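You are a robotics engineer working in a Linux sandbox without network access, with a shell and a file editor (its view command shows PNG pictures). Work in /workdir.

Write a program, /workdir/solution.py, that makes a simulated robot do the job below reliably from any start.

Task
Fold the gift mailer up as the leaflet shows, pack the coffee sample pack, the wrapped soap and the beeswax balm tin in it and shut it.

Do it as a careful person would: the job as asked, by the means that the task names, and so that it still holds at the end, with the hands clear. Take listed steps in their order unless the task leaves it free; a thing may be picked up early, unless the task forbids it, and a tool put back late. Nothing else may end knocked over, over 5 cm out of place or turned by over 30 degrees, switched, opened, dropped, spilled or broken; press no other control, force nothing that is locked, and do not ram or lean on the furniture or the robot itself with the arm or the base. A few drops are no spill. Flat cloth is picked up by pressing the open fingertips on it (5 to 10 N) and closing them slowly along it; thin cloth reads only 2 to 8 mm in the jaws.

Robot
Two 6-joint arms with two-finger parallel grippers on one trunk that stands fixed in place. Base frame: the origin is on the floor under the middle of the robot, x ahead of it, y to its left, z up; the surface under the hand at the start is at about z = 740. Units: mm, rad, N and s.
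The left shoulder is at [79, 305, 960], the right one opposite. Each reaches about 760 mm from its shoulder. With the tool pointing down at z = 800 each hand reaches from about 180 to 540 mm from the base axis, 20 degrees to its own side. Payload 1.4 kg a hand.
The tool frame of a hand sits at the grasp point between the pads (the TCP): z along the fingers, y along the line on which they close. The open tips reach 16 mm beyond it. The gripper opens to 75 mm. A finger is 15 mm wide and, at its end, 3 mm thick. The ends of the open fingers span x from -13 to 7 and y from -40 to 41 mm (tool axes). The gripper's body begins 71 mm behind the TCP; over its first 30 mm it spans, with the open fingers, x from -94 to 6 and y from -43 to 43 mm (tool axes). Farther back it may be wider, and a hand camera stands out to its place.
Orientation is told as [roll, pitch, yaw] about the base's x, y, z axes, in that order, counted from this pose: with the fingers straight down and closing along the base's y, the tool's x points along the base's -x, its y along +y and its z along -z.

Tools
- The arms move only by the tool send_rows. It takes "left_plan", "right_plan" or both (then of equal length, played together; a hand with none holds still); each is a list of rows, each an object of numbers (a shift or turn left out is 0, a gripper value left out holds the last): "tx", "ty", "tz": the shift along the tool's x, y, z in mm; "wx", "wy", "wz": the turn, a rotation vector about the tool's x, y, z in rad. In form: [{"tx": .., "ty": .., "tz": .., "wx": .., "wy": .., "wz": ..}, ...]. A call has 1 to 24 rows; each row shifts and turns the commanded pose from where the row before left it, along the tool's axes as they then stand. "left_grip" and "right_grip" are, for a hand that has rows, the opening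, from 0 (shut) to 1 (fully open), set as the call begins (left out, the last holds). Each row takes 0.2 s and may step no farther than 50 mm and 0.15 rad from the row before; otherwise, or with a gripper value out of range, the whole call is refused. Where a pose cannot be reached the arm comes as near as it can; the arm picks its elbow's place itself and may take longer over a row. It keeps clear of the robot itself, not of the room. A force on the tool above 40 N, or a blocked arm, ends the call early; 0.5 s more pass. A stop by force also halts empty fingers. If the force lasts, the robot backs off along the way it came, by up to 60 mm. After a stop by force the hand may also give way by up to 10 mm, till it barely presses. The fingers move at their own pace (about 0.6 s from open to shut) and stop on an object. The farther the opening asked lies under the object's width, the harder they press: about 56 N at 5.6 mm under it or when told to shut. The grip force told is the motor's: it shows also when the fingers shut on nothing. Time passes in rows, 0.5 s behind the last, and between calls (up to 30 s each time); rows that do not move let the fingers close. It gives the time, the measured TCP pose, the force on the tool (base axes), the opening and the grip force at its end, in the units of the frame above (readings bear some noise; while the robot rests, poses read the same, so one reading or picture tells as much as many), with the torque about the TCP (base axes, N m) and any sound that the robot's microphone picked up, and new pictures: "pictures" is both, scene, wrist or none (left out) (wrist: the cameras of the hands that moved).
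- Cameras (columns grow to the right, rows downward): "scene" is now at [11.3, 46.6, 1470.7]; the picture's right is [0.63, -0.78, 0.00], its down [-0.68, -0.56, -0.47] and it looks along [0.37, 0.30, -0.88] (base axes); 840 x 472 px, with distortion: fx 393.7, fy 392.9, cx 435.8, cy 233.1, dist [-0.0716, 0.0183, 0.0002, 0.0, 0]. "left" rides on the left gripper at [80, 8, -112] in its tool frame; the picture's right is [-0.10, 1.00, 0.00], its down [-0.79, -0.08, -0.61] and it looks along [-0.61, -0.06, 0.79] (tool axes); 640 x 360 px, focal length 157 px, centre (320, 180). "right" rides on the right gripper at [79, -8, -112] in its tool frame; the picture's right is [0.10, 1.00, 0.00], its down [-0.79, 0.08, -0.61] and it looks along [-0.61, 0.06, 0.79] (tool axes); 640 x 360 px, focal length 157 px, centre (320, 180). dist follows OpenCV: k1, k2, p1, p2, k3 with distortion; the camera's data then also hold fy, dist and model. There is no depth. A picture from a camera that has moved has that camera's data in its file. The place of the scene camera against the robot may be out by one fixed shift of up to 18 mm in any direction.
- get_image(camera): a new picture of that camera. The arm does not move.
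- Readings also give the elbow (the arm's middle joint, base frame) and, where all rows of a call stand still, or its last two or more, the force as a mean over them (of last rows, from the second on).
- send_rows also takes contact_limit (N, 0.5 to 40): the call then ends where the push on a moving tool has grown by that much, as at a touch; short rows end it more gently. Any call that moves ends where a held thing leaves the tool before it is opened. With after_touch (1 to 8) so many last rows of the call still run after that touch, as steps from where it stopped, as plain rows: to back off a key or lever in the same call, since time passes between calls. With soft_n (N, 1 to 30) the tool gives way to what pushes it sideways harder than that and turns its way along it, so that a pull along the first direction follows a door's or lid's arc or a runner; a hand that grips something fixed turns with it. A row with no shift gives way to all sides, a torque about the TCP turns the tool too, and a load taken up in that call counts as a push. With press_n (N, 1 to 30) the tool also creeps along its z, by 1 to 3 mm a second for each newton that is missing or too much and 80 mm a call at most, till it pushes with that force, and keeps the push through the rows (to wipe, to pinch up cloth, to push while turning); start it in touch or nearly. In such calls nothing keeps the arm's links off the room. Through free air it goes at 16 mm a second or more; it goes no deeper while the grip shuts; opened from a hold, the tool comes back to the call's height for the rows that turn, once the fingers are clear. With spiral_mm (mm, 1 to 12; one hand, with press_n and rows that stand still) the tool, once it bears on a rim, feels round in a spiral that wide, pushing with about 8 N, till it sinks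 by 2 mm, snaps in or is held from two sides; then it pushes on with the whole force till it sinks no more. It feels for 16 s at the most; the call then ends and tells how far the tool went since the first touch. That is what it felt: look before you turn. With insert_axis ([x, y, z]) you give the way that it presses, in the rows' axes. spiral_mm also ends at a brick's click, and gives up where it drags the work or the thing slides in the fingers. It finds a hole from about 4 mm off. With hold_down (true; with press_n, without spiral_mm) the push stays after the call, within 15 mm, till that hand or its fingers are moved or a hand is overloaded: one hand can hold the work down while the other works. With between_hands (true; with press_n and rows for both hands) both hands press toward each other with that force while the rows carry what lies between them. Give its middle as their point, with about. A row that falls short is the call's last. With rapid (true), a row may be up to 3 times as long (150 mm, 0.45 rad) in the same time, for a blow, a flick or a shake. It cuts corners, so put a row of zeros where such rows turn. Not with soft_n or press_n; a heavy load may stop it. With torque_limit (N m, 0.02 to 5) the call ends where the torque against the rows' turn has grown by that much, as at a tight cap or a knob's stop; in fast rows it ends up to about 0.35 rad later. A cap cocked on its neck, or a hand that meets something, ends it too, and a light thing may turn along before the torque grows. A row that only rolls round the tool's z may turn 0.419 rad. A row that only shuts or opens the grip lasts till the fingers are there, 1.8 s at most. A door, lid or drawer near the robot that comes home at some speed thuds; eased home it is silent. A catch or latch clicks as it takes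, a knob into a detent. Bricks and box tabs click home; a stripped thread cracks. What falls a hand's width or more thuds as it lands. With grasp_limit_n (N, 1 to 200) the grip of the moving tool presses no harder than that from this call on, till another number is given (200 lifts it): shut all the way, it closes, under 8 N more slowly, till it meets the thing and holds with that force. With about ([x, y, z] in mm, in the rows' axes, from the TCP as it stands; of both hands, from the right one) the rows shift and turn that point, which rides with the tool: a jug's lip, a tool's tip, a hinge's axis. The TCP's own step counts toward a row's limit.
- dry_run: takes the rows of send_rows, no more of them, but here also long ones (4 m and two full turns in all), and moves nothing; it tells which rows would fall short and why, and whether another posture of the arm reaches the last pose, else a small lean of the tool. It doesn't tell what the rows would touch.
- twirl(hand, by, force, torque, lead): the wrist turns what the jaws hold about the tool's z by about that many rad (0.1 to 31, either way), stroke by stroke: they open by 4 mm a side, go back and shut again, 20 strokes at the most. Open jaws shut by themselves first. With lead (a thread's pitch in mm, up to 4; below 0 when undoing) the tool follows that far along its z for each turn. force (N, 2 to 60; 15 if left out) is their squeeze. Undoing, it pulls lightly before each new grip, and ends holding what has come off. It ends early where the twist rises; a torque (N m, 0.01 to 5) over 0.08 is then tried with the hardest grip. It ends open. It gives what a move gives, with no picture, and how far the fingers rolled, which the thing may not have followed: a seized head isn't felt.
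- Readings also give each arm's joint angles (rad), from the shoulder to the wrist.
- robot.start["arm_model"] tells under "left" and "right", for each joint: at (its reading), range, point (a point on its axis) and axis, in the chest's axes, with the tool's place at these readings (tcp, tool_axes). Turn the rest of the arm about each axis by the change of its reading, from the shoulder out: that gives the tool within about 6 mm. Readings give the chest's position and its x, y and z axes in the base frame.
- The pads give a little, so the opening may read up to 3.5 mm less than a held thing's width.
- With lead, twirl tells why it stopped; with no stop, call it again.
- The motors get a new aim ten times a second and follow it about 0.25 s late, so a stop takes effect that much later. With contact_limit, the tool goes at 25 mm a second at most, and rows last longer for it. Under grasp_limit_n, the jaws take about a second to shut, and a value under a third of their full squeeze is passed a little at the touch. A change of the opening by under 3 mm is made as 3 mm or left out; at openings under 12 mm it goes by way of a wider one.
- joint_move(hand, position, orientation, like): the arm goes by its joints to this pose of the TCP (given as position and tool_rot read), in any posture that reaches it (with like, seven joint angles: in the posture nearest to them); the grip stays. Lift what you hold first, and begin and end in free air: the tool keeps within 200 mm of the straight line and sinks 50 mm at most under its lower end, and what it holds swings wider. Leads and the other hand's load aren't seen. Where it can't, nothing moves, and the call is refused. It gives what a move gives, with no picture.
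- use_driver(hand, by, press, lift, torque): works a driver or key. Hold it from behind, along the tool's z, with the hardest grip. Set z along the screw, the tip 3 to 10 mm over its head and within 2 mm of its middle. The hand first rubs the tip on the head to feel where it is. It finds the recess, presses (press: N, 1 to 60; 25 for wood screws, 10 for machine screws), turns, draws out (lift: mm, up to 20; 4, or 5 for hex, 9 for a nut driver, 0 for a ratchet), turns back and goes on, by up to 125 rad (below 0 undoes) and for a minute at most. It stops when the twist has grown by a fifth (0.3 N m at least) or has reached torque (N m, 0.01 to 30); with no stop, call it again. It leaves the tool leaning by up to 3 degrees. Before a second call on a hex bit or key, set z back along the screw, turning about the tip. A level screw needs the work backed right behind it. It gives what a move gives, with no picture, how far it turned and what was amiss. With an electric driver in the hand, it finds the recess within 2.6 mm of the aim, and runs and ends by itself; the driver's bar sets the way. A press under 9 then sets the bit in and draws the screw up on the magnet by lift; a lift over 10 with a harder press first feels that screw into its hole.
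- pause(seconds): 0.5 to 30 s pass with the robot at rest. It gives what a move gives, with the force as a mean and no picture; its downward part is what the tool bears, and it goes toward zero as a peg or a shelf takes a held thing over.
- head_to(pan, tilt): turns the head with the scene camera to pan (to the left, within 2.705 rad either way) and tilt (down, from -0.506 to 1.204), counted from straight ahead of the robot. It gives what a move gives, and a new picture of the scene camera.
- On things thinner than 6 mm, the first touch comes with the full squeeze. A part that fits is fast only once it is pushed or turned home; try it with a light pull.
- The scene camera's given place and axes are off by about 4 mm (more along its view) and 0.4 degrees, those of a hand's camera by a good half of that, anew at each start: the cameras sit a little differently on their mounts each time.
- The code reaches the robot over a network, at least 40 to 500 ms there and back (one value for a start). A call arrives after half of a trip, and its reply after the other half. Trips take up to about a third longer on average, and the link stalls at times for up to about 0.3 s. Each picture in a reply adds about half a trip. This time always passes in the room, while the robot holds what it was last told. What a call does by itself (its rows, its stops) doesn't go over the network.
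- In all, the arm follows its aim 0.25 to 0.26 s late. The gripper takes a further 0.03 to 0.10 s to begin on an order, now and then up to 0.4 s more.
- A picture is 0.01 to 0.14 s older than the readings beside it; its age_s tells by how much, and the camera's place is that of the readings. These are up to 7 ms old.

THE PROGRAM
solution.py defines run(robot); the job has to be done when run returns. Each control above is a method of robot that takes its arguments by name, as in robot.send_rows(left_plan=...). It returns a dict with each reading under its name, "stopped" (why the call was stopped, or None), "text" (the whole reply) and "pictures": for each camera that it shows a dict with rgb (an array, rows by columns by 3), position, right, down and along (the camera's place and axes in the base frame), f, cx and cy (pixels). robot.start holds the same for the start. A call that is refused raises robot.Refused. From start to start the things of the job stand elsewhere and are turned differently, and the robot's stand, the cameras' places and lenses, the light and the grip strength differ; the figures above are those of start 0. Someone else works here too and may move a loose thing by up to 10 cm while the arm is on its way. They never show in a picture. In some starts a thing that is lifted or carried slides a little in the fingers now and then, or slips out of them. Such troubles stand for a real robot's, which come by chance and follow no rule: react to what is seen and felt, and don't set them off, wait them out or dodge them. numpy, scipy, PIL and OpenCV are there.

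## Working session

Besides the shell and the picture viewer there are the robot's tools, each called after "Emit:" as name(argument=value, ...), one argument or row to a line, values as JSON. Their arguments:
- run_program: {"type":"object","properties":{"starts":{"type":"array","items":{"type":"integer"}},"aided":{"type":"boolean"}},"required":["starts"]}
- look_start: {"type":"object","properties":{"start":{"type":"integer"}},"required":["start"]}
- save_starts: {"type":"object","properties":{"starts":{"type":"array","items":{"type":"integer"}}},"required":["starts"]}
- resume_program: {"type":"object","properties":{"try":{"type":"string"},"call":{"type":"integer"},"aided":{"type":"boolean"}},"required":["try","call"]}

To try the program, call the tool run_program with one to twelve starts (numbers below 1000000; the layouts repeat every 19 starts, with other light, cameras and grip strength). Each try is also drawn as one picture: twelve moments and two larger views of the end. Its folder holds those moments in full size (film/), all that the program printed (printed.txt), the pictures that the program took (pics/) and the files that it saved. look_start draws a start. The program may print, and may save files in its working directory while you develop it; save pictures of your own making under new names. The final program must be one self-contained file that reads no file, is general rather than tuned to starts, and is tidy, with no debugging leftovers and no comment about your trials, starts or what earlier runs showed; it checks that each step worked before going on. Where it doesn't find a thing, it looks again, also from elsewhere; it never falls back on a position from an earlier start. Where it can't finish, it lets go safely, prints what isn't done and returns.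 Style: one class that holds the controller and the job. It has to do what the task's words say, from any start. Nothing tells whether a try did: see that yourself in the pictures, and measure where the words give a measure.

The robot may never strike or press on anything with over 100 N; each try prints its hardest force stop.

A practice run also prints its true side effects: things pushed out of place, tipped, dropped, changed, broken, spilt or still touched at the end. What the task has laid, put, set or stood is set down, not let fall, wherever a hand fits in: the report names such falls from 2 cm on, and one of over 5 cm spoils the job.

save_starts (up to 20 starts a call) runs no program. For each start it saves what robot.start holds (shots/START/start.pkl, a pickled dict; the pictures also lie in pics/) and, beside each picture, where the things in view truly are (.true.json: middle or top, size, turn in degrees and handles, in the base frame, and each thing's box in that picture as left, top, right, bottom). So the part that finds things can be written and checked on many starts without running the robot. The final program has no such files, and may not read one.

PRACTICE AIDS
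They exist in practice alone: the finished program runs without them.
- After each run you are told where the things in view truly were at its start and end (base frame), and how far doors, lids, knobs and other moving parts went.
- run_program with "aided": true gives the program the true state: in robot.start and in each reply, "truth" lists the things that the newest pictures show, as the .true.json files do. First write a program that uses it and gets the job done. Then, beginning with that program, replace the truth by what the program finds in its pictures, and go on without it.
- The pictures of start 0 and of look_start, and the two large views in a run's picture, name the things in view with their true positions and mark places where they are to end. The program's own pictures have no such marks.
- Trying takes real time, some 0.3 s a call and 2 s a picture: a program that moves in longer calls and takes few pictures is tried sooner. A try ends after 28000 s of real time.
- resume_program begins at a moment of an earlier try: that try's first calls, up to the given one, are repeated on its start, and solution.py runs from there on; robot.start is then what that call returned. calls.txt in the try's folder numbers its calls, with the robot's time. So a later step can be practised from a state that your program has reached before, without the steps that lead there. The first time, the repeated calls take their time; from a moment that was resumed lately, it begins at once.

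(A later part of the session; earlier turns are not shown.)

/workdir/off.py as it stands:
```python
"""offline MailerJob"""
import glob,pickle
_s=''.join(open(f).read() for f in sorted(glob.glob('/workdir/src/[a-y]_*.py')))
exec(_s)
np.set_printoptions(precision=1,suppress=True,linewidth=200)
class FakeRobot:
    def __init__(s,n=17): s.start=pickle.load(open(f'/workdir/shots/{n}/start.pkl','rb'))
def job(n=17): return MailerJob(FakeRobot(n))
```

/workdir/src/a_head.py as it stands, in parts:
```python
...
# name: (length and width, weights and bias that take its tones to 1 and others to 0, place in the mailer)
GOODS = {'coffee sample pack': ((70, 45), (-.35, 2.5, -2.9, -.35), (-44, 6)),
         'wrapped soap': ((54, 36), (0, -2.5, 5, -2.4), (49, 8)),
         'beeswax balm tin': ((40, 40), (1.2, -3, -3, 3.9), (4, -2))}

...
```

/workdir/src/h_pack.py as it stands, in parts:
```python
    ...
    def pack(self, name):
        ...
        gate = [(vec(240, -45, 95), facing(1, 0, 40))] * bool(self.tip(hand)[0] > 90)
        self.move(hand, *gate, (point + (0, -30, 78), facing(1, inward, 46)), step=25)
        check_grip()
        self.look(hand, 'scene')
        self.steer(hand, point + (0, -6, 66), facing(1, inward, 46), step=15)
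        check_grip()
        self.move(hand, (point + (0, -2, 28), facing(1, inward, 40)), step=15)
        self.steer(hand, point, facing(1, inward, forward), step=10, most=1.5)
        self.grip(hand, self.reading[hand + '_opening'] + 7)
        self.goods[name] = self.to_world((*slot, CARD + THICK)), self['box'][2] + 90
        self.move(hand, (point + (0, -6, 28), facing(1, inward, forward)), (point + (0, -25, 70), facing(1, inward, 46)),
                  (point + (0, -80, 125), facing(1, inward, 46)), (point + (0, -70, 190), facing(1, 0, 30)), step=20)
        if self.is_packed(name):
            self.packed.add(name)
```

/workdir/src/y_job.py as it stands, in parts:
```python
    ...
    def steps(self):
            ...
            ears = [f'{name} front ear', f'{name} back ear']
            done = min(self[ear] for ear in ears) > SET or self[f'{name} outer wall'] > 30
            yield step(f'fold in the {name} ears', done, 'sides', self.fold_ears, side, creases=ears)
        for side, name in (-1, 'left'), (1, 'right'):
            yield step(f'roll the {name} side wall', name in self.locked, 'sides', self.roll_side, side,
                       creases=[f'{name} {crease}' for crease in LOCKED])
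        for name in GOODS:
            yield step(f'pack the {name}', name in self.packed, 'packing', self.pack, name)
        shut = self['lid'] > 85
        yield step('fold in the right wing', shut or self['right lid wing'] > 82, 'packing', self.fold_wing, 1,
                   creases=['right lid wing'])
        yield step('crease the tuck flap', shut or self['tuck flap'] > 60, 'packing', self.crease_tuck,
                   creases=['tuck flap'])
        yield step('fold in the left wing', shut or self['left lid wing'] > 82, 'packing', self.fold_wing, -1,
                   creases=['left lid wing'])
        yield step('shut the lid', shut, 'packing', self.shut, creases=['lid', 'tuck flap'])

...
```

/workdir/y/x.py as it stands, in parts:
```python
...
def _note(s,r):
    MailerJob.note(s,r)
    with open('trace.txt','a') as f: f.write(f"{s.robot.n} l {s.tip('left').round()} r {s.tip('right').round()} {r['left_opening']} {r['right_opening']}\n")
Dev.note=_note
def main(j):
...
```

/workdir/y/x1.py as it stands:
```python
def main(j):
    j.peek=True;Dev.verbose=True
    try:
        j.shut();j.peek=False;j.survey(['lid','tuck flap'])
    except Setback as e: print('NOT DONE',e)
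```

```bash
cd /workdir && cat src/c_sight.py; cat dry.py; cat lg.sh pk.sh t35.py t20.py; ls runs | tail -30
```

```text
    # ---- Seeing the mailer

    def trace_blank(self):
        """Maps the panels of the flat blank and sets points along their outlines."""
        self.panel_map = np.full((1024, 1024), -1, np.int8)
        for index, (*_, outline) in enumerate(PANELS.values()):
            cv2.fillPoly(self.panel_map, [np.int32(np.round(np.array(outline) * 2 + 512))], index)
        names, rim = list(PANELS), []
        for index, (name, (parent, _, _, outline)) in enumerate(PANELS.items()):
            corners = np.array(outline, float)
            for a, b in zip(corners, np.roll(corners, -1, 0)):
                normal = unit((b - a)[::-1] * (1, -1))
                normal *= -np.sign(cv2.pointPolygonTest(np.float32(corners), tuple((a + b) / 2 + normal), True))
                count = int(np.linalg.norm(b - a) / 5 + .3)
                for point in a + np.outer(np.arange(count) + .5, b - a) / max(count, 1):
                    beyond = self.panel_at(point + 1.2 * normal)
                    joined = beyond >= 0 and (names[beyond] == parent or PANELS[names[beyond]][0] == name)
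                    rim.append((*point, *normal, index, beyond if joined else -1))
        self.rim = np.array(rim)
        self.carried = np.eye(len(names), dtype=bool)           # [panel, crease]: does the crease move the panel?
        for index, name in enumerate(names[1:], 1):
            self.carried[index] |= self.carried[names.index(PANELS[name][0])]

    def panel_at(self, points):
        cells = np.clip(np.round(points * 2 + 512), 0, 1023).astype(int)
        return self.panel_map[cells[..., 1], cells[..., 0]]

    def shoot(self, name):
        """Takes a picture and prepares it for fitting."""
        return self.develop(name, self.robot.get_image(camera=name)['pictures'][name])

    def develop(self, name, picture):
        shot = dict(name=name, rgb=picture['rgb'], place=np.array(picture['position'], float),
                    axes=np.array([picture[k] for k in ('right', 'down', 'along')], float),
                    focal=vec(picture['f'], picture.get('fy', picture['f'])), centre=vec(picture['cx'], picture['cy']),
                    dist=picture.get('dist', (0, 0)))
        if name in HANDS:
            place, axes = self.mount[name]
            tool = shot['axes'].T @ axes
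            shot['q'] = self.inverse(name, shot['place'] - tool @ place, tool)[0]
        logs = np.log(cv2.GaussianBlur(picture['rgb'].astype(np.float32), (0, 0), .7) + 10)
        shot['tones'] = logs @ np.float32([[.4, 1.3, 0], [.5, 0, 2], [.1, -1.3, -2]]) - self.cast.get(name, 0)
        shot['slopes'] = [cv2.Sobel(shot['tones'], -1, *order, scale=1 / 8) for order in ((1, 0), (0, 1))]
        shot['hidden'] = self.arm_mask(self.corrected(shot))
        return shot

    def balance(self, shot):
        """Learns a camera's colour cast from the flat blank."""
        camera = self.corrected(shot)
        pixels = project(camera, self.to_world([[(x, y, CARD) for x in range(-60, 61, 10) for y in range(-80, 200, 10)]]))[0]
        shown = cv2.remap(1 - camera['hidden'], np.float32(pixels), None, cv2.INTER_NEAREST) > 0
        if shot['name'] not in self.cast and shown.sum() > 60 and self['back wall'] < 30:
            self.cast[shot['name']] = np.float32(np.median(sampled(shot['tones'], pixels)[shown], 0) - KRAFT)
            shot['tones'] -= self.cast[shot['name']]

    def corrected(self, shot):
        """The picture with its camera where that is thought to be."""
        name, place, axes = shot['name'], shot['place'], shot['axes']
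        if name in HANDS:
            tcp, tool = self.forward(name, shot['q'] + np.radians(self[name]))[:2]
            place, axes = tcp + tool @ self.mount[name][0], self.mount[name][1] @ tool.T
        shift, turn = self[name + ' camera'].reshape(2, 3)
        return dict(shot, place=place + shift @ axes, axes=Rotation.from_rotvec(np.radians(turn)).as_matrix().T @ axes)

    def arm_mask(self, camera):
        """Where the robot itself shows in a picture."""
        mask = np.zeros(camera['rgb'].shape[:2], np.uint8)
        parts = [np.array([(x, y, PLATFORM[1]) for x in (0, PLATFORM[0] + 8) for y in (-380, 380)])]
        for hand in HANDS:
            q = self.posture(hand)
            tcp, tool = self.forward(hand, q)[:2]
            finger = FINGER + Y * self.reading[hand + '_opening'] / 2
            own = [finger[:8], finger[4:], finger[:8] * (1, -1, 1), finger[4:] * (1, -1, 1), BODY]
            parts += [tcp + part @ tool.T for part in own + [BRACKET] * (hand != camera['name'])]
            if hand != camera['name']:
                large = SPHERES[:, 4] > 20
                for pixel, depth, radius in zip(*project(camera, self.spheres(hand, q)[large]), SPHERES[large, 4]):
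                    if depth > 60:
                        cv2.circle(mask, np.int32(pixel), int(1.3 * radius * camera['focal'][0] / depth), 1, -1)
        for part in parts[camera['name'] in HANDS:]:
            pixels, depth = project(camera, part)
            if (depth > 15).sum() > 2:
                cv2.fillConvexPoly(mask, cv2.convexHull(np.int32(pixels[depth > 15])), 1)
        return cv2.dilate(mask, np.ones((7, 7), np.uint8))

    def first_hit(self, eye, points, frames, spared):
        """How far behind each point the ray from the eye first meets a panel other than the spared one."""
        rays = points - eye
        nearest = np.full(len(points), np.inf)
        for index, (turn, shift) in enumerate(frames.values()):
            origin, ray = (eye - shift) @ turn, rays @ turn
            for face in (0, CARD):
                reach = (face - origin[2]) / (ray[:, 2] + 1e-9)
                hit = (self.panel_at(origin[:2] + reach[:, None] * ray[:, :2]) == index) & (reach > 0)
                nearest = np.where(hit & (spared != index), np.minimum(nearest, reach), nearest)
        return (nearest - 1) * np.linalg.norm(rays, axis=1)

    def edges(self, camera):
        """The points of the card's edges that this camera should see."""
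        frames = self.frames()
        eye = self.to_box(camera['place'])
        panel, joined = self.rim[:, 4:].T.astype(int)
        turns, shifts = (np.array(part) for part in zip(*frames.values()))
        middle = np.einsum('nij,nj->ni', turns[panel, :, :2], self.rim[:, :2]) + shifts[panel]
        outward = np.einsum('nij,nj->ni', turns[panel, :, :2], self.rim[:, 2:4])
        face = turns[panel, :, 2]
        middle += face * CARD / 2
        view = unit(eye - middle)
        side = np.sign((face * view).sum(1, keepdims=True))
        other = turns[joined, :, 2]
        bend = (face * other).sum(1)
        corner = (joined >= 0) & ((other * view).sum(1) * side[:, 0] > .1) & (bend > -.5)   # both faces show
        near = middle + side * np.where(corner[:, None], (face + other) / np.maximum(1 + bend, .5)[:, None], face) * CARD / 2
        far = middle - side * face * CARD / 2
        cut = (joined < 0) & ((outward * view).sum(1) > .1)                                  # the cut edge shows
        kept = ~corner | ((bend < .85) & (panel < joined))
        points, face_points = np.r_[near[kept], far[cut]], np.r_[near[kept], near[cut]]
        outward, face, view, panel = (np.r_[a[kept], a[cut]] for a in (outward, face, view, panel))
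        inner = np.r_[(corner | cut)[kept], np.zeros(cut.sum(), bool)]
        along = np.cross(face, outward)
        across = unit(np.cross(along, view))
        across *= np.sign((across * outward).sum(1, keepdims=True))
        behind = self.first_hit(eye, points + 3 * across, frames, panel)
        seen = (self.first_hit(eye, points, frames, panel) > -2) & (inner | (behind > 4))
        world, ahead, beside, on_face = (self.to_world(p) for p in (points, points + along, points + across, face_points - 4 * outward))
        pixels, depth = project(camera, world)
        tangent = project(camera, ahead)[0] - pixels
        normal = unit(tangent[:, ::-1] * (1, -1))
        normal *= np.sign(((project(camera, beside)[0] - pixels) * normal).sum(1, keepdims=True))
        height, width = camera['hidden'].shape
        cells = np.clip(np.round(pixels), 0, (width - 1, height - 1)).astype(int)
        seen &= (depth > 30) & (pixels > 4).all(1) & (pixels < (width - 5, height - 5)).all(1)
        seen &= camera['hidden'][cells[:, 1], cells[:, 0]] == 0
        weight = np.clip(np.linalg.norm(tangent, axis=1) * 5 / 4, 0, 1) * np.where(inner | np.isfinite(behind), .6, 1)
        crowd = np.exp(-((pixels[:, None] - pixels[seen]) ** 2).sum(2) / 8) @ weight[seen]
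        weight /= np.maximum(crowd / 1.4, 1)                    # edges that fall together count once
        inset = ((project(camera, on_face)[0] - pixels) * normal).sum(1)
        return dict(points=world[seen], along=(ahead - world)[seen], pixels=pixels[seen], normal=normal[seen], panel=panel[seen],
                    weight=weight[seen], inset=inset[seen], outer=(~inner & np.isinf(behind))[seen])

    def edge_slopes(self, camera, edges):
        """How many pixels each point moves across its edge for a unit change of each unknown."""
        points, name = edges['points'], camera['name']
        pull = np.stack([((project(camera, points + step / 2)[0] - project(camera, points - step / 2)[0])
                          * edges['normal']).sum(1) for step in np.eye(3)], 1)
        twist = np.cross(points, pull)

        def about(axes, pivots):
            return np.radians(twist @ axes.T - pull @ np.cross(axes, pivots).T)

        slopes = np.zeros((len(points), len(self.state)))
        slopes[:, SLOT['box']] = np.c_[pull[:, :2], about(UP[None], self.to_world((0, 0, 0)))]
        slopes[:, SLOT['table']] = pull[:, 2:]
        slopes[:, SLOT[name + ' camera']] = -np.c_[pull @ camera['axes'].T, about(camera['axes'], camera['place'])]
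        if name in HANDS:
            _, _, pivots, axes = self.forward(name, camera['q'] + np.radians(self[name]))
            slopes[:, SLOT[name]] = -about(axes, pivots)
        frames = self.frames()
        axes = np.array([frames[crease][0] @ vec(*PANELS[crease][2], 0) for crease in CREASES]) @ self.heading().T
        pivots = self.to_world([frames[c][0] @ vec(*PANELS[c][1], CARD / 2) + frames[c][1] for c in CREASES])
        slopes[:, -len(CREASES):] = about(axes, pivots) * self.carried[edges['panel'], 1:]
        return slopes

    def cardness(self, tones):
        """Near 1 for the colours of kraft card, near 0 for others."""
        bright, warm, yellow = np.moveaxis(tones, -1, 0)
        palest = np.clip(.03 - .5 * bright, -.1, .12)           # strong light washes the colour out
        hue = (yellow + .13) / np.maximum(warm + .15, .1)
        return (np.clip((warm - palest) / .15, 0, 1) * np.clip((2.2 - warm) / .4, 0, 1)
                * np.clip((hue - .52) / .12, 0, 1) * np.clip((1.4 - hue) / .15, 0, 1))

    def evidence(self, camera, edges, offsets):
        """For each point and offset across its edge, how much the picture looks like the card's edge there (0 to 1)."""
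        normal = edges['normal'][:, None]
        line = edges['pixels'][:, None] + offsets[:, None] * normal
        du, dv = (sampled(slope, line) for slope in camera['slopes'])
        across = np.linalg.norm(du * normal[..., :1] + dv * normal[..., 1:], axis=2)
        along = np.linalg.norm(du * normal[..., 1:] - dv * normal[..., :1], axis=2)
        strength = np.maximum(across - .7 * along - .008, 0)
        inside = sampled(camera['tones'], line + np.minimum(edges['inset'], -1.5)[:, None, None] * normal)
        crest = across / (cv2.dilate(across, np.ones((1, 9), np.uint8)) + 1e-6)
        contrast = np.linalg.norm(inside - sampled(camera['tones'], line + 2.5 * normal), axis=2)
        apart = np.where(edges['outer'][:, None], np.clip(contrast / .2, .2, 1), 1)     # a crease is no outline
        return strength / (strength + .03) * crest ** 2 * self.cardness(inside) * apart

    def fit(self, shots):
        """Moves the estimate so that the card's edges lie on those in the pictures.
        Tells how much they speak for it, and the share of the edges that match."""
        prior = self.state.copy()
        spreads, basis = np.linalg.eigh(self.covariance)
        root = basis * np.sqrt(np.maximum(spreads, 0))
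        change = np.zeros(len(prior))                           # in units of the spread
        for reach, blur in ((45, 3), (16, 1.5), (4, .7), (2.5, .5), (2, .5)):
            offsets = np.arange(-reach, reach + .1, .5)
            slopes, evidence, weight = [], [], []
            for camera in map(self.corrected, shots):
                edges = self.edges(camera)
                if len(edges['weight']) > 5:
                    slopes.append(self.edge_slopes(camera, edges) @ root)
                    evidence.append(self.evidence(camera, edges, offsets))
                    weight.append(edges['weight'])
            if not slopes:
                return 0, 0
            slopes, evidence, weight = (np.concatenate(part) for part in (slopes, evidence, weight))
            if reach > 5:
                change = change + self.likeliest(slopes, evidence, weight, change, blur)
            else:
                change, information = self.nearest(slopes, evidence, weight, change, offsets, blur)
            self.state = prior + root @ change
        self.covariance = root @ np.linalg.inv(information) @ root.T
        matches = evidence.max(1)
        return weight @ (np.minimum(matches, .6) - .3) - change @ change / 8, np.average(matches > .3, weights=weight)

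    def likeliest(self, slopes, evidence, weight, change, blur):
        """Searches widely, by drawing guesses and narrowing in on the best of them."""
        kernel = np.exp(-(np.arange(-12, 13) / 2 / blur) ** 2 / 2)
        padded = np.pad(evidence, ((0, 0), (13, 13)))
        table = np.max([k * padded[:, i:i + evidence.shape[1] + 2] for i, k in enumerate(kernel)], 0)
        _, sizes, basis = np.linalg.svd(slopes / np.sqrt(len(slopes)), full_matrices=False)
        basis = basis[sizes > .3 * blur]
        if not len(basis):
            return 0
        moves, start = np.float32(2 * basis @ slopes.T), basis @ change
        rows = np.arange(len(table)) * table.shape[1]
        guesses = 1.3 * self.random.normal(size=(3000, len(basis))) - start
        guesses[0] = 0
        for _ in range(7):
            cells = np.clip(np.float32(guesses) @ moves + table.shape[1] / 2, 0, table.shape[1] - 1).astype(int)
            score = .5 * table.ravel()[cells + rows] @ weight - ((guesses + start) ** 2).sum(1) / 2
            best = guesses[np.argsort(-score)[:40]]
            picks = best[self.random.integers(40, size=(3, 700))]
            guesses = np.r_[best, picks[0] + .5 * (picks[1] - picks[2])]
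        return best[0] @ basis

    def nearest(self, slopes, evidence, weight, change, offsets, blur):
        """Least squares on the edge that lies nearest to each point."""
        peak = (evidence * np.exp(-(offsets / offsets[-1]) ** 2)).argmax(1)
        window = evidence ** 2 * (np.abs(offsets - offsets[peak, None]) < 1.1)
        target = window @ offsets / (window.sum(1) + 1e-9)
        weight = weight * evidence[np.arange(len(peak)), peak] * .25
        step = np.zeros(len(change))
        for _ in range(4):
            trust = weight / (1 + ((target - slopes @ step) / (2 * blur)) ** 2)
            information = slopes.T @ (slopes * trust[:, None]) + np.eye(len(change))
            step = np.linalg.solve(information, slopes.T @ (trust * target) - change)
        return change + step, information

"""offline rehearsal: records ways per step, and clearance of hands to the tall panels"""
from off import *
class Dry(MailerJob):
    def __init__(s,n=17):
        MailerJob.__init__(s,FakeRobot(n));s.ways=[];s.last={};s.stage='';s.reading=dict(s.reading);s.q={h:s.inverse(h,*WATCHING[h])[0] for h in HANDS};s.paths=[];s.open={h:75 for h in HANDS}
    def solve(s,hand,point,tool,*f,pad=0.):
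        s.ways.append((s.stage,hand,np.array(point),tool,f,pad));s.last[hand]=(np.array(point)-tool[:,1]*pad,tool)
        return s.command(hand,point,tool,pad=pad)[0]
    def tip(s,h,pad=0.): p,R=s.last[h];return p+R[:,1]*pad
    def posture(s,h): return s.q[h]
    def play(s,paths,step=40,grips=None,**k):
        s.open.update(grips or {})
        for i in range(max(map(len,paths.values()))):
            new={**s.q,**{h:p[min(i,len(p)-1)] for h,p in paths.items()}};s.paths.append((s.stage,s.q,new,s.state.copy(),dict(s.open),list(paths)));s.q=new
        for h in grips or {}: s.reading[h+'_opening']=max(grips[h],2.2)
    def grip(s,h,o,l=200): s.reading[h+'_grip_force']=9;s.reading[h+'_opening']=max(o,s.width);s.open[h]=max(o,s.width);s.clicks+=1
    def wait(s,t): pass
    def cells(s,p): return p
    def look(s,*a,**k): pass
    def shoot(s,n): pass
    def locate(s,*a): return True
    def spot(s,*a): return [1]
    def is_packed(s,n): s.park(PARKED);return False
    def survey(s,*a): s.park(WATCHING)
def rehearse(st=None,n=17,only=None):
    import io,contextlib
    from t20 import layout
    j=Dry(n);T=layout(n);j.goods={g:(vec(*T[g]['centre'][:2],765),T[g]['yaw']+90*('cof' in g)) for g in GOODS};last=None
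    for what,done,stage,action,cr in list(j.steps()):
        pose=(st or {}).get(stage,STATIONS[stage][0]);j.width=2.2
        with contextlib.redirect_stdout(io.StringIO()):
            if last and last!=stage: j.stage='carry to '+stage;j.carry(np.linspace(j['box'],pose,10));j.survey()
            j.state[SLOT['box']]=pose;last=stage;j.stage=what;j.width=53 if 'prise' in what else GOODS[what[9:]][0][1] if 'pack' in what else 2.2
            action();j.survey()
        if 'tuck' in what and 'prise' in what: j.expect('tuck flap',25,1)
    return j
def near(j,state,hand,q,op):
    """least distance of the hand's bulk (not the last 25 mm of the fingers) to lid, wings, tuck"""
    keep=j.state;j.state=state;F=j.frames();tcp,R=j.forward(hand,q)[:2]
    pts=np.concatenate([(np.array([(x,y,1.35) for x in range(-125,126,8) for y in range(102,245,8) if j.panel_at(vec(x,y))==list(PANELS).index(p)])@F[p][0].T+F[p][1]) for p in('lid','tuck flap','left lid wing','right lid wing')])
    W=j.to_world(pts);j.state=keep
    big=SPHERES[:,4]>20;d=(np.linalg.norm(j.spheres(hand,q)[big][:,None]-W,axis=2)-SPHERES[big,4][:,None]).min()
    L=(W-tcp)@R;box=lambda lo,hi:np.linalg.norm(np.maximum(np.maximum(np.array(lo)-L,L-hi),0),axis=1).min()
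    w=op/2
    return min(d,box((-94,-43,-150),(7,43,-71)),box((7,-28,-140),(105,28,-85)),box((-94,-w-25,-71),(7,w+25,-48))),np.linalg.norm(L-(0,0,8),axis=1).min()
if __name__=='__main__':
    j=rehearse();rep={}
    for st,a,b,state,op,hs in j.paths:
        r=rep.setdefault(st,dict(gap=999,bulk=(999,),plat=999))
        for f in np.linspace(0,1,6)[1:]:
            q={h:a[h]+f*(b[h]-a[h]) for h in HANDS};r['gap']=min(r['gap'],j.arm_gap(q['left'],q['right']))
            for h in hs:
                d=near(j,state,h,q[h],op[h])[0];r['plat']=min(r['plat'],j.platform_gap(h,q[h]))
                if d<r['bulk'][0]: k=j.state;j.state=state;t,R=j.forward(h,q[h])[:2];r['bulk']=(round(d),h,j.to_box(t+R[:,2]*16).round(),f);j.state=k
    for st,r in rep.items(): print(st,round(r['gap']),round(r['plat']),*r['bulk'])
    stage={w:s for w,_,s,*_ in j.steps()}
    for st in stage:
        j.state[SLOT['box']]=STATIONS[stage[st]][0]
        rs=[(round(j.command(h,p,R,*f,pad=pad)[1]),h,p.round()) for s,h,p,R,f,pad in j.ways if s==st]
        print(st,*[x for x in sorted(rs,key=lambda r:r[0])[:3] if x[0]<10])
#!/bin/bash
# lg.sh RUN START [from-pattern]: condensed log
awk -v p="${3:-.}" '$0~p{f=1} f' runs/$1_start$2/dev.txt | grep -v "^== check\|^locate\|^tips\|held thing" | awk '!/^ look/ || /\(/ || /tilt/ || / 0\.[0-7]/' | sed 's/box \[ */[/; s/err \[[^]]*\]//; s/\.\( \|\]\)/\1/g' | tr -s ' ' | cut -c1-${4:-150}
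#!/bin/bash
# pk.sh RUN: peek trace, one line per move
python3 - "$1" "${2:-0}" "${3:-9999}" <<'P'
import sys,glob,re
f=sorted(glob.glob(f'runs/{sys.argv[1]}*/dev.txt'))[0];out=[];box=None;on=True
for l in open(f):
    l=re.sub(r'\.(?=[ \]])','',l.rstrip());l=re.sub(r' +',' ',l).replace('[ ','[').replace(' ]',']').strip()
    m=re.match(r'(peek|look|survey|!!) (\d+)',l)
    if m: on=int(sys.argv[2])<=int(m[2])<=int(sys.argv[3])
    if not on: continue
    if l.startswith('f '): out[-1]+=' |'+re.sub(r'^f \d+ \[[^]]*\]','',l);continue
    if l.startswith('peek'):
        b=re.findall(r'(?<![lr]) \[[^]]*\]',l)
        if b and b[0]==box: l=l.replace(box,'')
        elif b: box=b[0]
        l=l[5:]
    out.append(l[:150])
print('\n'.join(out))
P
from dry import *
import sys
stage=sys.argv[1];xs,ys,yaws=(eval(a) for a in sys.argv[2:5])
j=rehearse();names=[w for w,_,s,*_ in j.steps() if s==stage]
W=[w for w in j.ways if w[0] in names]
for yaw in yaws:
    print('yaw',yaw,list(ys))
    for x in xs:
        o=[]
        for y in ys:
            j.state[SLOT['box']]=x,y,yaw
            r=min((round(j.command(h,p,R,*f,pad=pad)[1]),h[0],*p.round().astype(int).tolist()) for s,h,p,R,f,pad in W)
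            o.append(f'{r[0]}'+(f'{r[1]}{r[2:]}'.replace(' ','') if r[0]<0 else ''))
        print(x,*o)
from off import *
import json
def layout(n):
    T={}
    for f in glob.glob(f'shots/{n}/pics/*.true.json'):
        d=json.load(open(f));d=d if isinstance(d,list) else d.get('things',d.get('truth'))
        for t in d: T[t['name']]=t
    return T
if __name__=='__main__':
  j=job(17);j.state[:]=0
  for n in range(19):
    T=layout(n);out=[]
    for name in GOODS:
        if name not in T: out.append('?');continue
        t=T[name];P=vec(*t['centre'][:2],12);o=f"{name[:3]} {P[:2].round()} {t['yaw']:.0f}"
        for h in HANDS[::-1]:
          for lean in (36,):
            best=-99
            for b in t['yaw']+(np.arange(0,360,15) if 'tin' in name else np.array([0,180])):
                R=attitude(b,lean*cos(b),lean*sin(b))
                best=max(best,min(j.command(h,P+z*UP,R)[1] for z in(0,75)))
            o+=f' {h[0]}{best:.0f}'
        out.append(o)
    print(n,' | '.join(out))
  print(T['coffee sample pack'],T['wrapped soap'])
085_start16
085_start2
085_start3
085_start8
086_start1
086_start12
087_start8
088_start8
089_start1
089_start16
089_start2
089_start4
089_start6
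089_start8
090_start8
091_start4
092_start4
093_start4
094_start4
095_start1
095_start16
095_start2
095_start4
095_start5
095_start6
096_start6
097_start2
098_start2
099_start2
100_start5
```

```bash
cd /workdir && tail -30 runs/100_start5/dev.txt | cut -c1-200; echo; python dry.py 2>&1 | tail -40
```

```text
  peek 585 r [  2. -29.  75.] l [-88. -12.  53.] [387. 112. -82.]  fw=90 l=66 tf=114 llw=94 low=90 lwt=81 liw=98 rlw=88 row=90 rwt=83 riw=96
   f 94 [  0. -30.  76.] [-2. -0.  2.] [-0.8  2.6 -4.1]
  peek 587 r [  2. -35.  74.] [387. 112. -82.]  fw=90 l=73 tf=102 llw=94 low=90 lwt=81 liw=98 rlw=88 row=90 rwt=83 riw=96
  peek 589 r [  2. -38.  70.] l [-88. -11.  53.] [387. 112. -82.]  fw=90 l=78 tf=100 llw=94 low=90 lwt=81 liw=98 rlw=88 row=90 rwt=83 riw=96
   f 7 [  0. -17.  77.] [-2.  5.  6.] [ 0.  -1.1 -4.1]
  peek 591 r [  2. -37.  72.] l [-88. -11.  53.] [387. 112. -82.]  fw=90 bw=91 l=78 tf=100 llw=94 low=90 lwt=81 liw=98 rlw=88 rwt=83 riw=96
   f 21 [  0. -21.  63.] [-2.  1. -7.] [-0.6  0.2 -6. ]
  peek 593 r [  1. -38.  72.] l [-87. -11.  53.] [387. 112. -82.]  fw=90 bw=91 l=78 tf=100 llw=95 low=90 lwt=81 liw=98 rlw=88 rwt=83 riw=96
   f 21 [  0. -21.  63.] [-1.  2. -7.] [-1.   0.2 -7.5]
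  peek 595 r [  1. -38.  71.] l [-87. -11.  53.] [387. 112. -82.]  fw=90 bw=91 l=78 tf=100 llw=95 low=90 lwt=81 liw=98 rlw=88 rwt=83 riw=96
   f 22 [  0. -21.  63.] [-1.  2. -7.] [-1.2  0.4 -8.8]
  peek 597 r [  1. -38.  71.] l [-87. -11.  53.] [387. 112. -82.]  fw=90 bw=91 l=78 tf=100 llw=96 low=90 lwt=81 liw=98 rlw=88 rwt=83 riw=96
   f 22 [  0. -21.  62.] [-1.  2. -7.] [-1.1  0.3 -9.8]
  peek 599 r [  1. -38.  70.] l [-87. -11.  53.] [387. 112. -82.]  fw=90 bw=91 l=78 tf=100 llw=96 low=90 lwt=81 liw=98 rlw=88 rwt=83 riw=96
   f 23 [  0. -21.  62.] [-1.  2. -7.] [ -1.1   0.3 -10.8]
  peek 601 r [  1. -38.  70.] l [-87. -11.  53.] [387. 112. -82.]  fw=90 bw=91 l=79 tf=99 llw=96 low=90 lwt=81 liw=98 rlw=88 rwt=83 riw=96
   f 23 [  0. -21.  61.] [-1.  2. -7.] [ -1.1   0.2 -11.9]
  peek 603 r [  1. -38.  70.] l [-87. -11.  53.] [387. 112. -82.]  fw=90 bw=91 l=79 tf=99 llw=97 low=90 lwt=81 liw=98 rlw=88 rwt=83 riw=96
   f 23 [  0. -21.  61.] [-2.  2. -7.] [ -1.1   0.1 -12.9]
  peek 605 r [  2. -39.  69.] l [-87. -11.  53.] [387. 112. -82.]  fw=90 bw=91 l=79 tf=99 llw=97 low=90 lwt=81 liw=98 rlw=88 rwt=83 riw=96
   f 24 [  0. -21.  61.] [-2.  3. -7.] [ -1.1   0.1 -13.9]
  peek 607 r [  2. -38.  69.] l [-87. -11.  53.] [387. 112. -82.]  fw=90 bw=91 l=79 tf=99 llw=98 low=90 lwt=81 liw=98 rlw=88 rwt=83 riw=96
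   f 24 [  0. -21.  60.] [-2.  2. -7.] [ -1.1   0.2 -14.1]
  peek 609 r [  2. -38.  69.] l [-88. -11.  53.] [387. 112. -82.]  fw=90 bw=91 l=79 tf=99 llw=99 low=90 lwt=81 liw=98 rlw=88 rwt=83 riw=96
   f 24 [  0. -21.  60.] [-2.  2. -7.] [ -1.1   0.2 -14.1]
down False
  peek 611 r [  2. -37.  69.] [387. 112. -82.]  fw=90 bw=91 l=79 tf=99 llw=99 low=90 lwt=81 liw=98 rlw=88 rwt=83 riw=96
  peek 614 r [ 60. -36. 166.] [387. 112. -82.]  fw=90 bw=91 l=80 tf=98 llw=94 low=90 lwt=81 liw=98 rlw=88 rwt=83 riw=96
  peek 616 l [-138.  -37.  171.] [388. 111. -82.]  fw=90 l=80 tf=99 llw=94 low=90 lwt=81 liw=98 rlw=88 row=90 rwt=83 riw=96
 survey 620 0.98 box [388. 111. -82.] err [ 7.  -1.6 -0.7] fw=90(93) l=80 tf=99 llw=94 low=90 lwt=81(87) liw=98 rlw=88(85) row=90 rwt=83 riw=96 

prise up the front wall 16 84 67 left [-30. -61.  23.] 0.8
prise up the tuck flap 211 69 19 left [-20. 206.  23.] 0.4
raise the walls 5 82 0 left [ 29. 137.   7.] 0.2
carry to sides 373 42 -14 left [-16.  62.  30.] 1.0
fold in the right ears 20 81 2 right [59. 31. 22.] 1.0
fold in the left ears 18 37 0 left [-60.  31.  22.] 1.0
roll the left side wall 73 21 0 right [60. 48. 93.] 0.2
roll the right side wall 83 37 5 right [85.  8. 18.] 0.6000000000000001
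carry to packing 373 119 21 left [-35. -51.  27.] 1.0
pack the coffee sample pack 234 21 9 right [-44.   6.  10.] 1.0
pack the wrapped soap 300 28 7 right [49.  8. 10.] 1.0
pack the beeswax balm tin 270 17 19 right [ 4. -2.  7.] 1.0
fold in the right wing 112 173 9 left [-60.  45. 111.] 1.0
crease the tuck flap 75 191 9 left [-60.  45. 111.] 1.0
fold in the left wing 69 68 26 left [-53.  29.  98.] 1.0
shut the lid 31 83 0 right [ -0. -33.  74.] 0.2
prise up the front wall
prise up the tuck flap
raise the walls (7, 'left', array([ 28., 219.,  10.]))
fold in the right ears
fold in the left ears
roll the left side wall (2, 'left', array([-86., -60., 101.])) (8, 'left', array([-30., -70.,  39.])) (9, 'left', array([-30., -68.,  39.]))
roll the right side wall (2, 'left', array([-150.,   60.,  172.])) (5, 'left', array([-142.,   43.,  168.])) (6, 'left', array([-142.,   49.,  168.]))
pack the coffee sample pack (2, 'right', array([-44., -74., 135.]))
pack the wrapped soap (5, 'right', array([ 49., -72., 135.]))
pack the beeswax balm tin (0, 'right', array([  4., -82., 132.]))
fold in the right wing
crease the tuck flap (8, 'right', array([ 25.,  69., 186.]))
fold in the left wing (9, 'left', array([-178.,   68.,  138.]))
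shut the lid
```

```bash
cd /workdir && python - <<'E'
import re
def sub(f,a,b):
    s=open(f).read();assert a in s,(f,a);open(f,'w').write(s.replace(a,b,1))
sub('src/h_pack.py',"self.reading[hand + '_opening'] + 7)","self.reading[hand + '_opening'] + 5)")
sub('src/a_head.py',"(-44, 6))","(-43, 6))");sub('src/a_head.py',"(49, 8))","(50, 8))");sub('src/a_head.py',"(4, -2))","(5.5, -2))")
sub('src/y_job.py',"self['lid'] > 85","self['lid'] > 86")
sub('y/base.py',"{r['left_opening']} {r['right_opening']}\\n","{r['left_opening']} {r['right_opening']} {r['left_force']} {r['right_force']}\\n")
E
python t35.py sides "(380,395,410,425)" "(130,150,170,190,210,230)" "(-92,-88,-84,-80)"; python t35.py packing "(395,405,415,425,435)" "(50,70,90,110,130)" "(-90,-86,-82,-78)"; cat y/base.py y/x1.py > y/x.py; python mk.py y/x.py 3 095_start5 13
```

```text
yaw -92 [130, 150, 170, 190, 210, 230]
380 -5r(86,-60,101) -5r(86,-60,101) -5r(86,-60,101) -5l(-150,60,172) -10l(-150,60,172) -15l(-150,60,172)
395 0 0 -2l(-150,60,172) -7l(-150,60,172) -12l(-150,60,172) -19l(-150,60,172)
410 5 0 -5l(-150,60,172) -10l(-150,60,172) -16l(-150,60,172) -25l(-150,60,172)
425 3 -2l(-150,60,172) -8l(-150,60,172) -14l(-150,60,172) -23l(-150,60,172) -38l(-155,79,14)
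yaw -88 [130, 150, 170, 190, 210, 230]
380 -5l(-86,-60,101) -5l(-86,-60,101) -5l(-86,-60,101) -5l(-86,-60,101) -5l(-86,-60,101) -8l(-150,60,172)
395 0 0 0 0 -5l(-150,60,172) -10l(-150,60,172)
410 6 6 3 -2l(-150,60,172) -7l(-150,60,172) -13l(-150,60,172)
425 11 6 1 -4l(-150,60,172) -10l(-150,60,172) -18l(-150,60,172)
yaw -84 [130, 150, 170, 190, 210, 230]
380 -5l(-86,-60,101) -5l(-86,-60,101) -5l(-86,-60,101) -5l(-86,-60,101) -5l(-86,-60,101) -5l(-86,-60,101)
395 -2l(-86,-60,101) -2l(-86,-60,101) -2l(-86,-60,101) -2l(-86,-60,101) -2l(-86,-60,101) -4l(-150,60,172)
410 4 4 4 4 0 -5l(-150,60,172)
425 11 11 9 3 -2l(-150,60,172) -12r(111,77,14)
yaw -80 [130, 150, 170, 190, 210, 230]
380 -9l(-111,-76,14) -9l(-111,-76,14) -9l(-111,-76,14) -9l(-111,-76,14) -9l(-111,-76,14) -9l(-111,-76,14)
395 -3l(-86,-60,101) -3l(-86,-60,101) -3l(-86,-60,101) -3l(-86,-60,101) -3l(-86,-60,101) -5r(111,77,14)
410 3 3 3 0 -12r(111,77,14) -26r(111,77,14)
425 7 -1r(111,77,14) -11r(111,77,14) -22r(111,77,14) -34r(111,77,14) -48r(111,77,14)
yaw -90 [50, 70, 90, 110, 130]
395 -10r(234,-168,7) -10r(234,-168,7) -10r(234,-168,7) -10r(234,-168,7) -35r(-43,-64,200)
405 -5r(234,-168,7) -5r(234,-168,7) -5r(234,-168,7) -14r(-43,-64,200) -41r(-43,-64,200)
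415 0 0 0 -19r(-43,-64,200) -46r(-43,-64,200)
425 4 4 0 -25r(-43,-64,200) -52r(-43,-64,200)
435 8 5 -6r(-43,-64,200) -31r(-43,-64,200) -58r(-43,-64,200)
yaw -86 [50, 70, 90, 110, 130]
395 -1r(6,-82,132) -1r(6,-82,132) -1r(6,-82,132) -2r(234,-168,7) -19r(-43,-64,200)
405 -1r(6,-82,132) -1r(6,-82,132) -1r(6,-82,132) -1r(6,-82,132) -24r(-43,-64,200)
415 1 1 1 -4r(-43,-64,200) -30r(-43,-64,200)
425 5 5 5 -9r(-43,-64,200) -35r(-43,-64,200)
435 9 9 7 -15r(-43,-64,200) -41r(-43,-64,200)
yaw -82 [50, 70, 90, 110, 130]
395 -1r(6,-82,132) -1r(6,-82,132) -1r(6,-82,132) -1r(6,-82,132) -3r(-43,-64,200)
405 0 0 0 0 -8r(-43,-64,200)
415 2 2 2 1 -14r(-43,-64,200)
425 6 6 2 -12r(25,69,186) -27r(25,69,186)
435 10 1 -11r(25,69,186) -25r(25,69,186) -40r(25,69,186)
yaw -78 [50, 70, 90, 110, 130]
395 -1r(6,-82,132) -1r(6,-82,132) -1r(6,-82,132) -1r(6,-82,132) -8r(25,69,186)
405 0 0 0 -5r(25,69,186) -20r(25,69,186)
415 3 3 -4r(25,69,186) -18r(25,69,186) -33r(25,69,186)
425 0 -4r(25,69,186) -17r(25,69,186) -30r(25,69,186) -46r(25,69,186)
435 -11r(178,68,138) -17r(25,69,186) -30r(25,69,186) -44r(25,69,186) -59r(25,69,186)
095_start5 call 524
```

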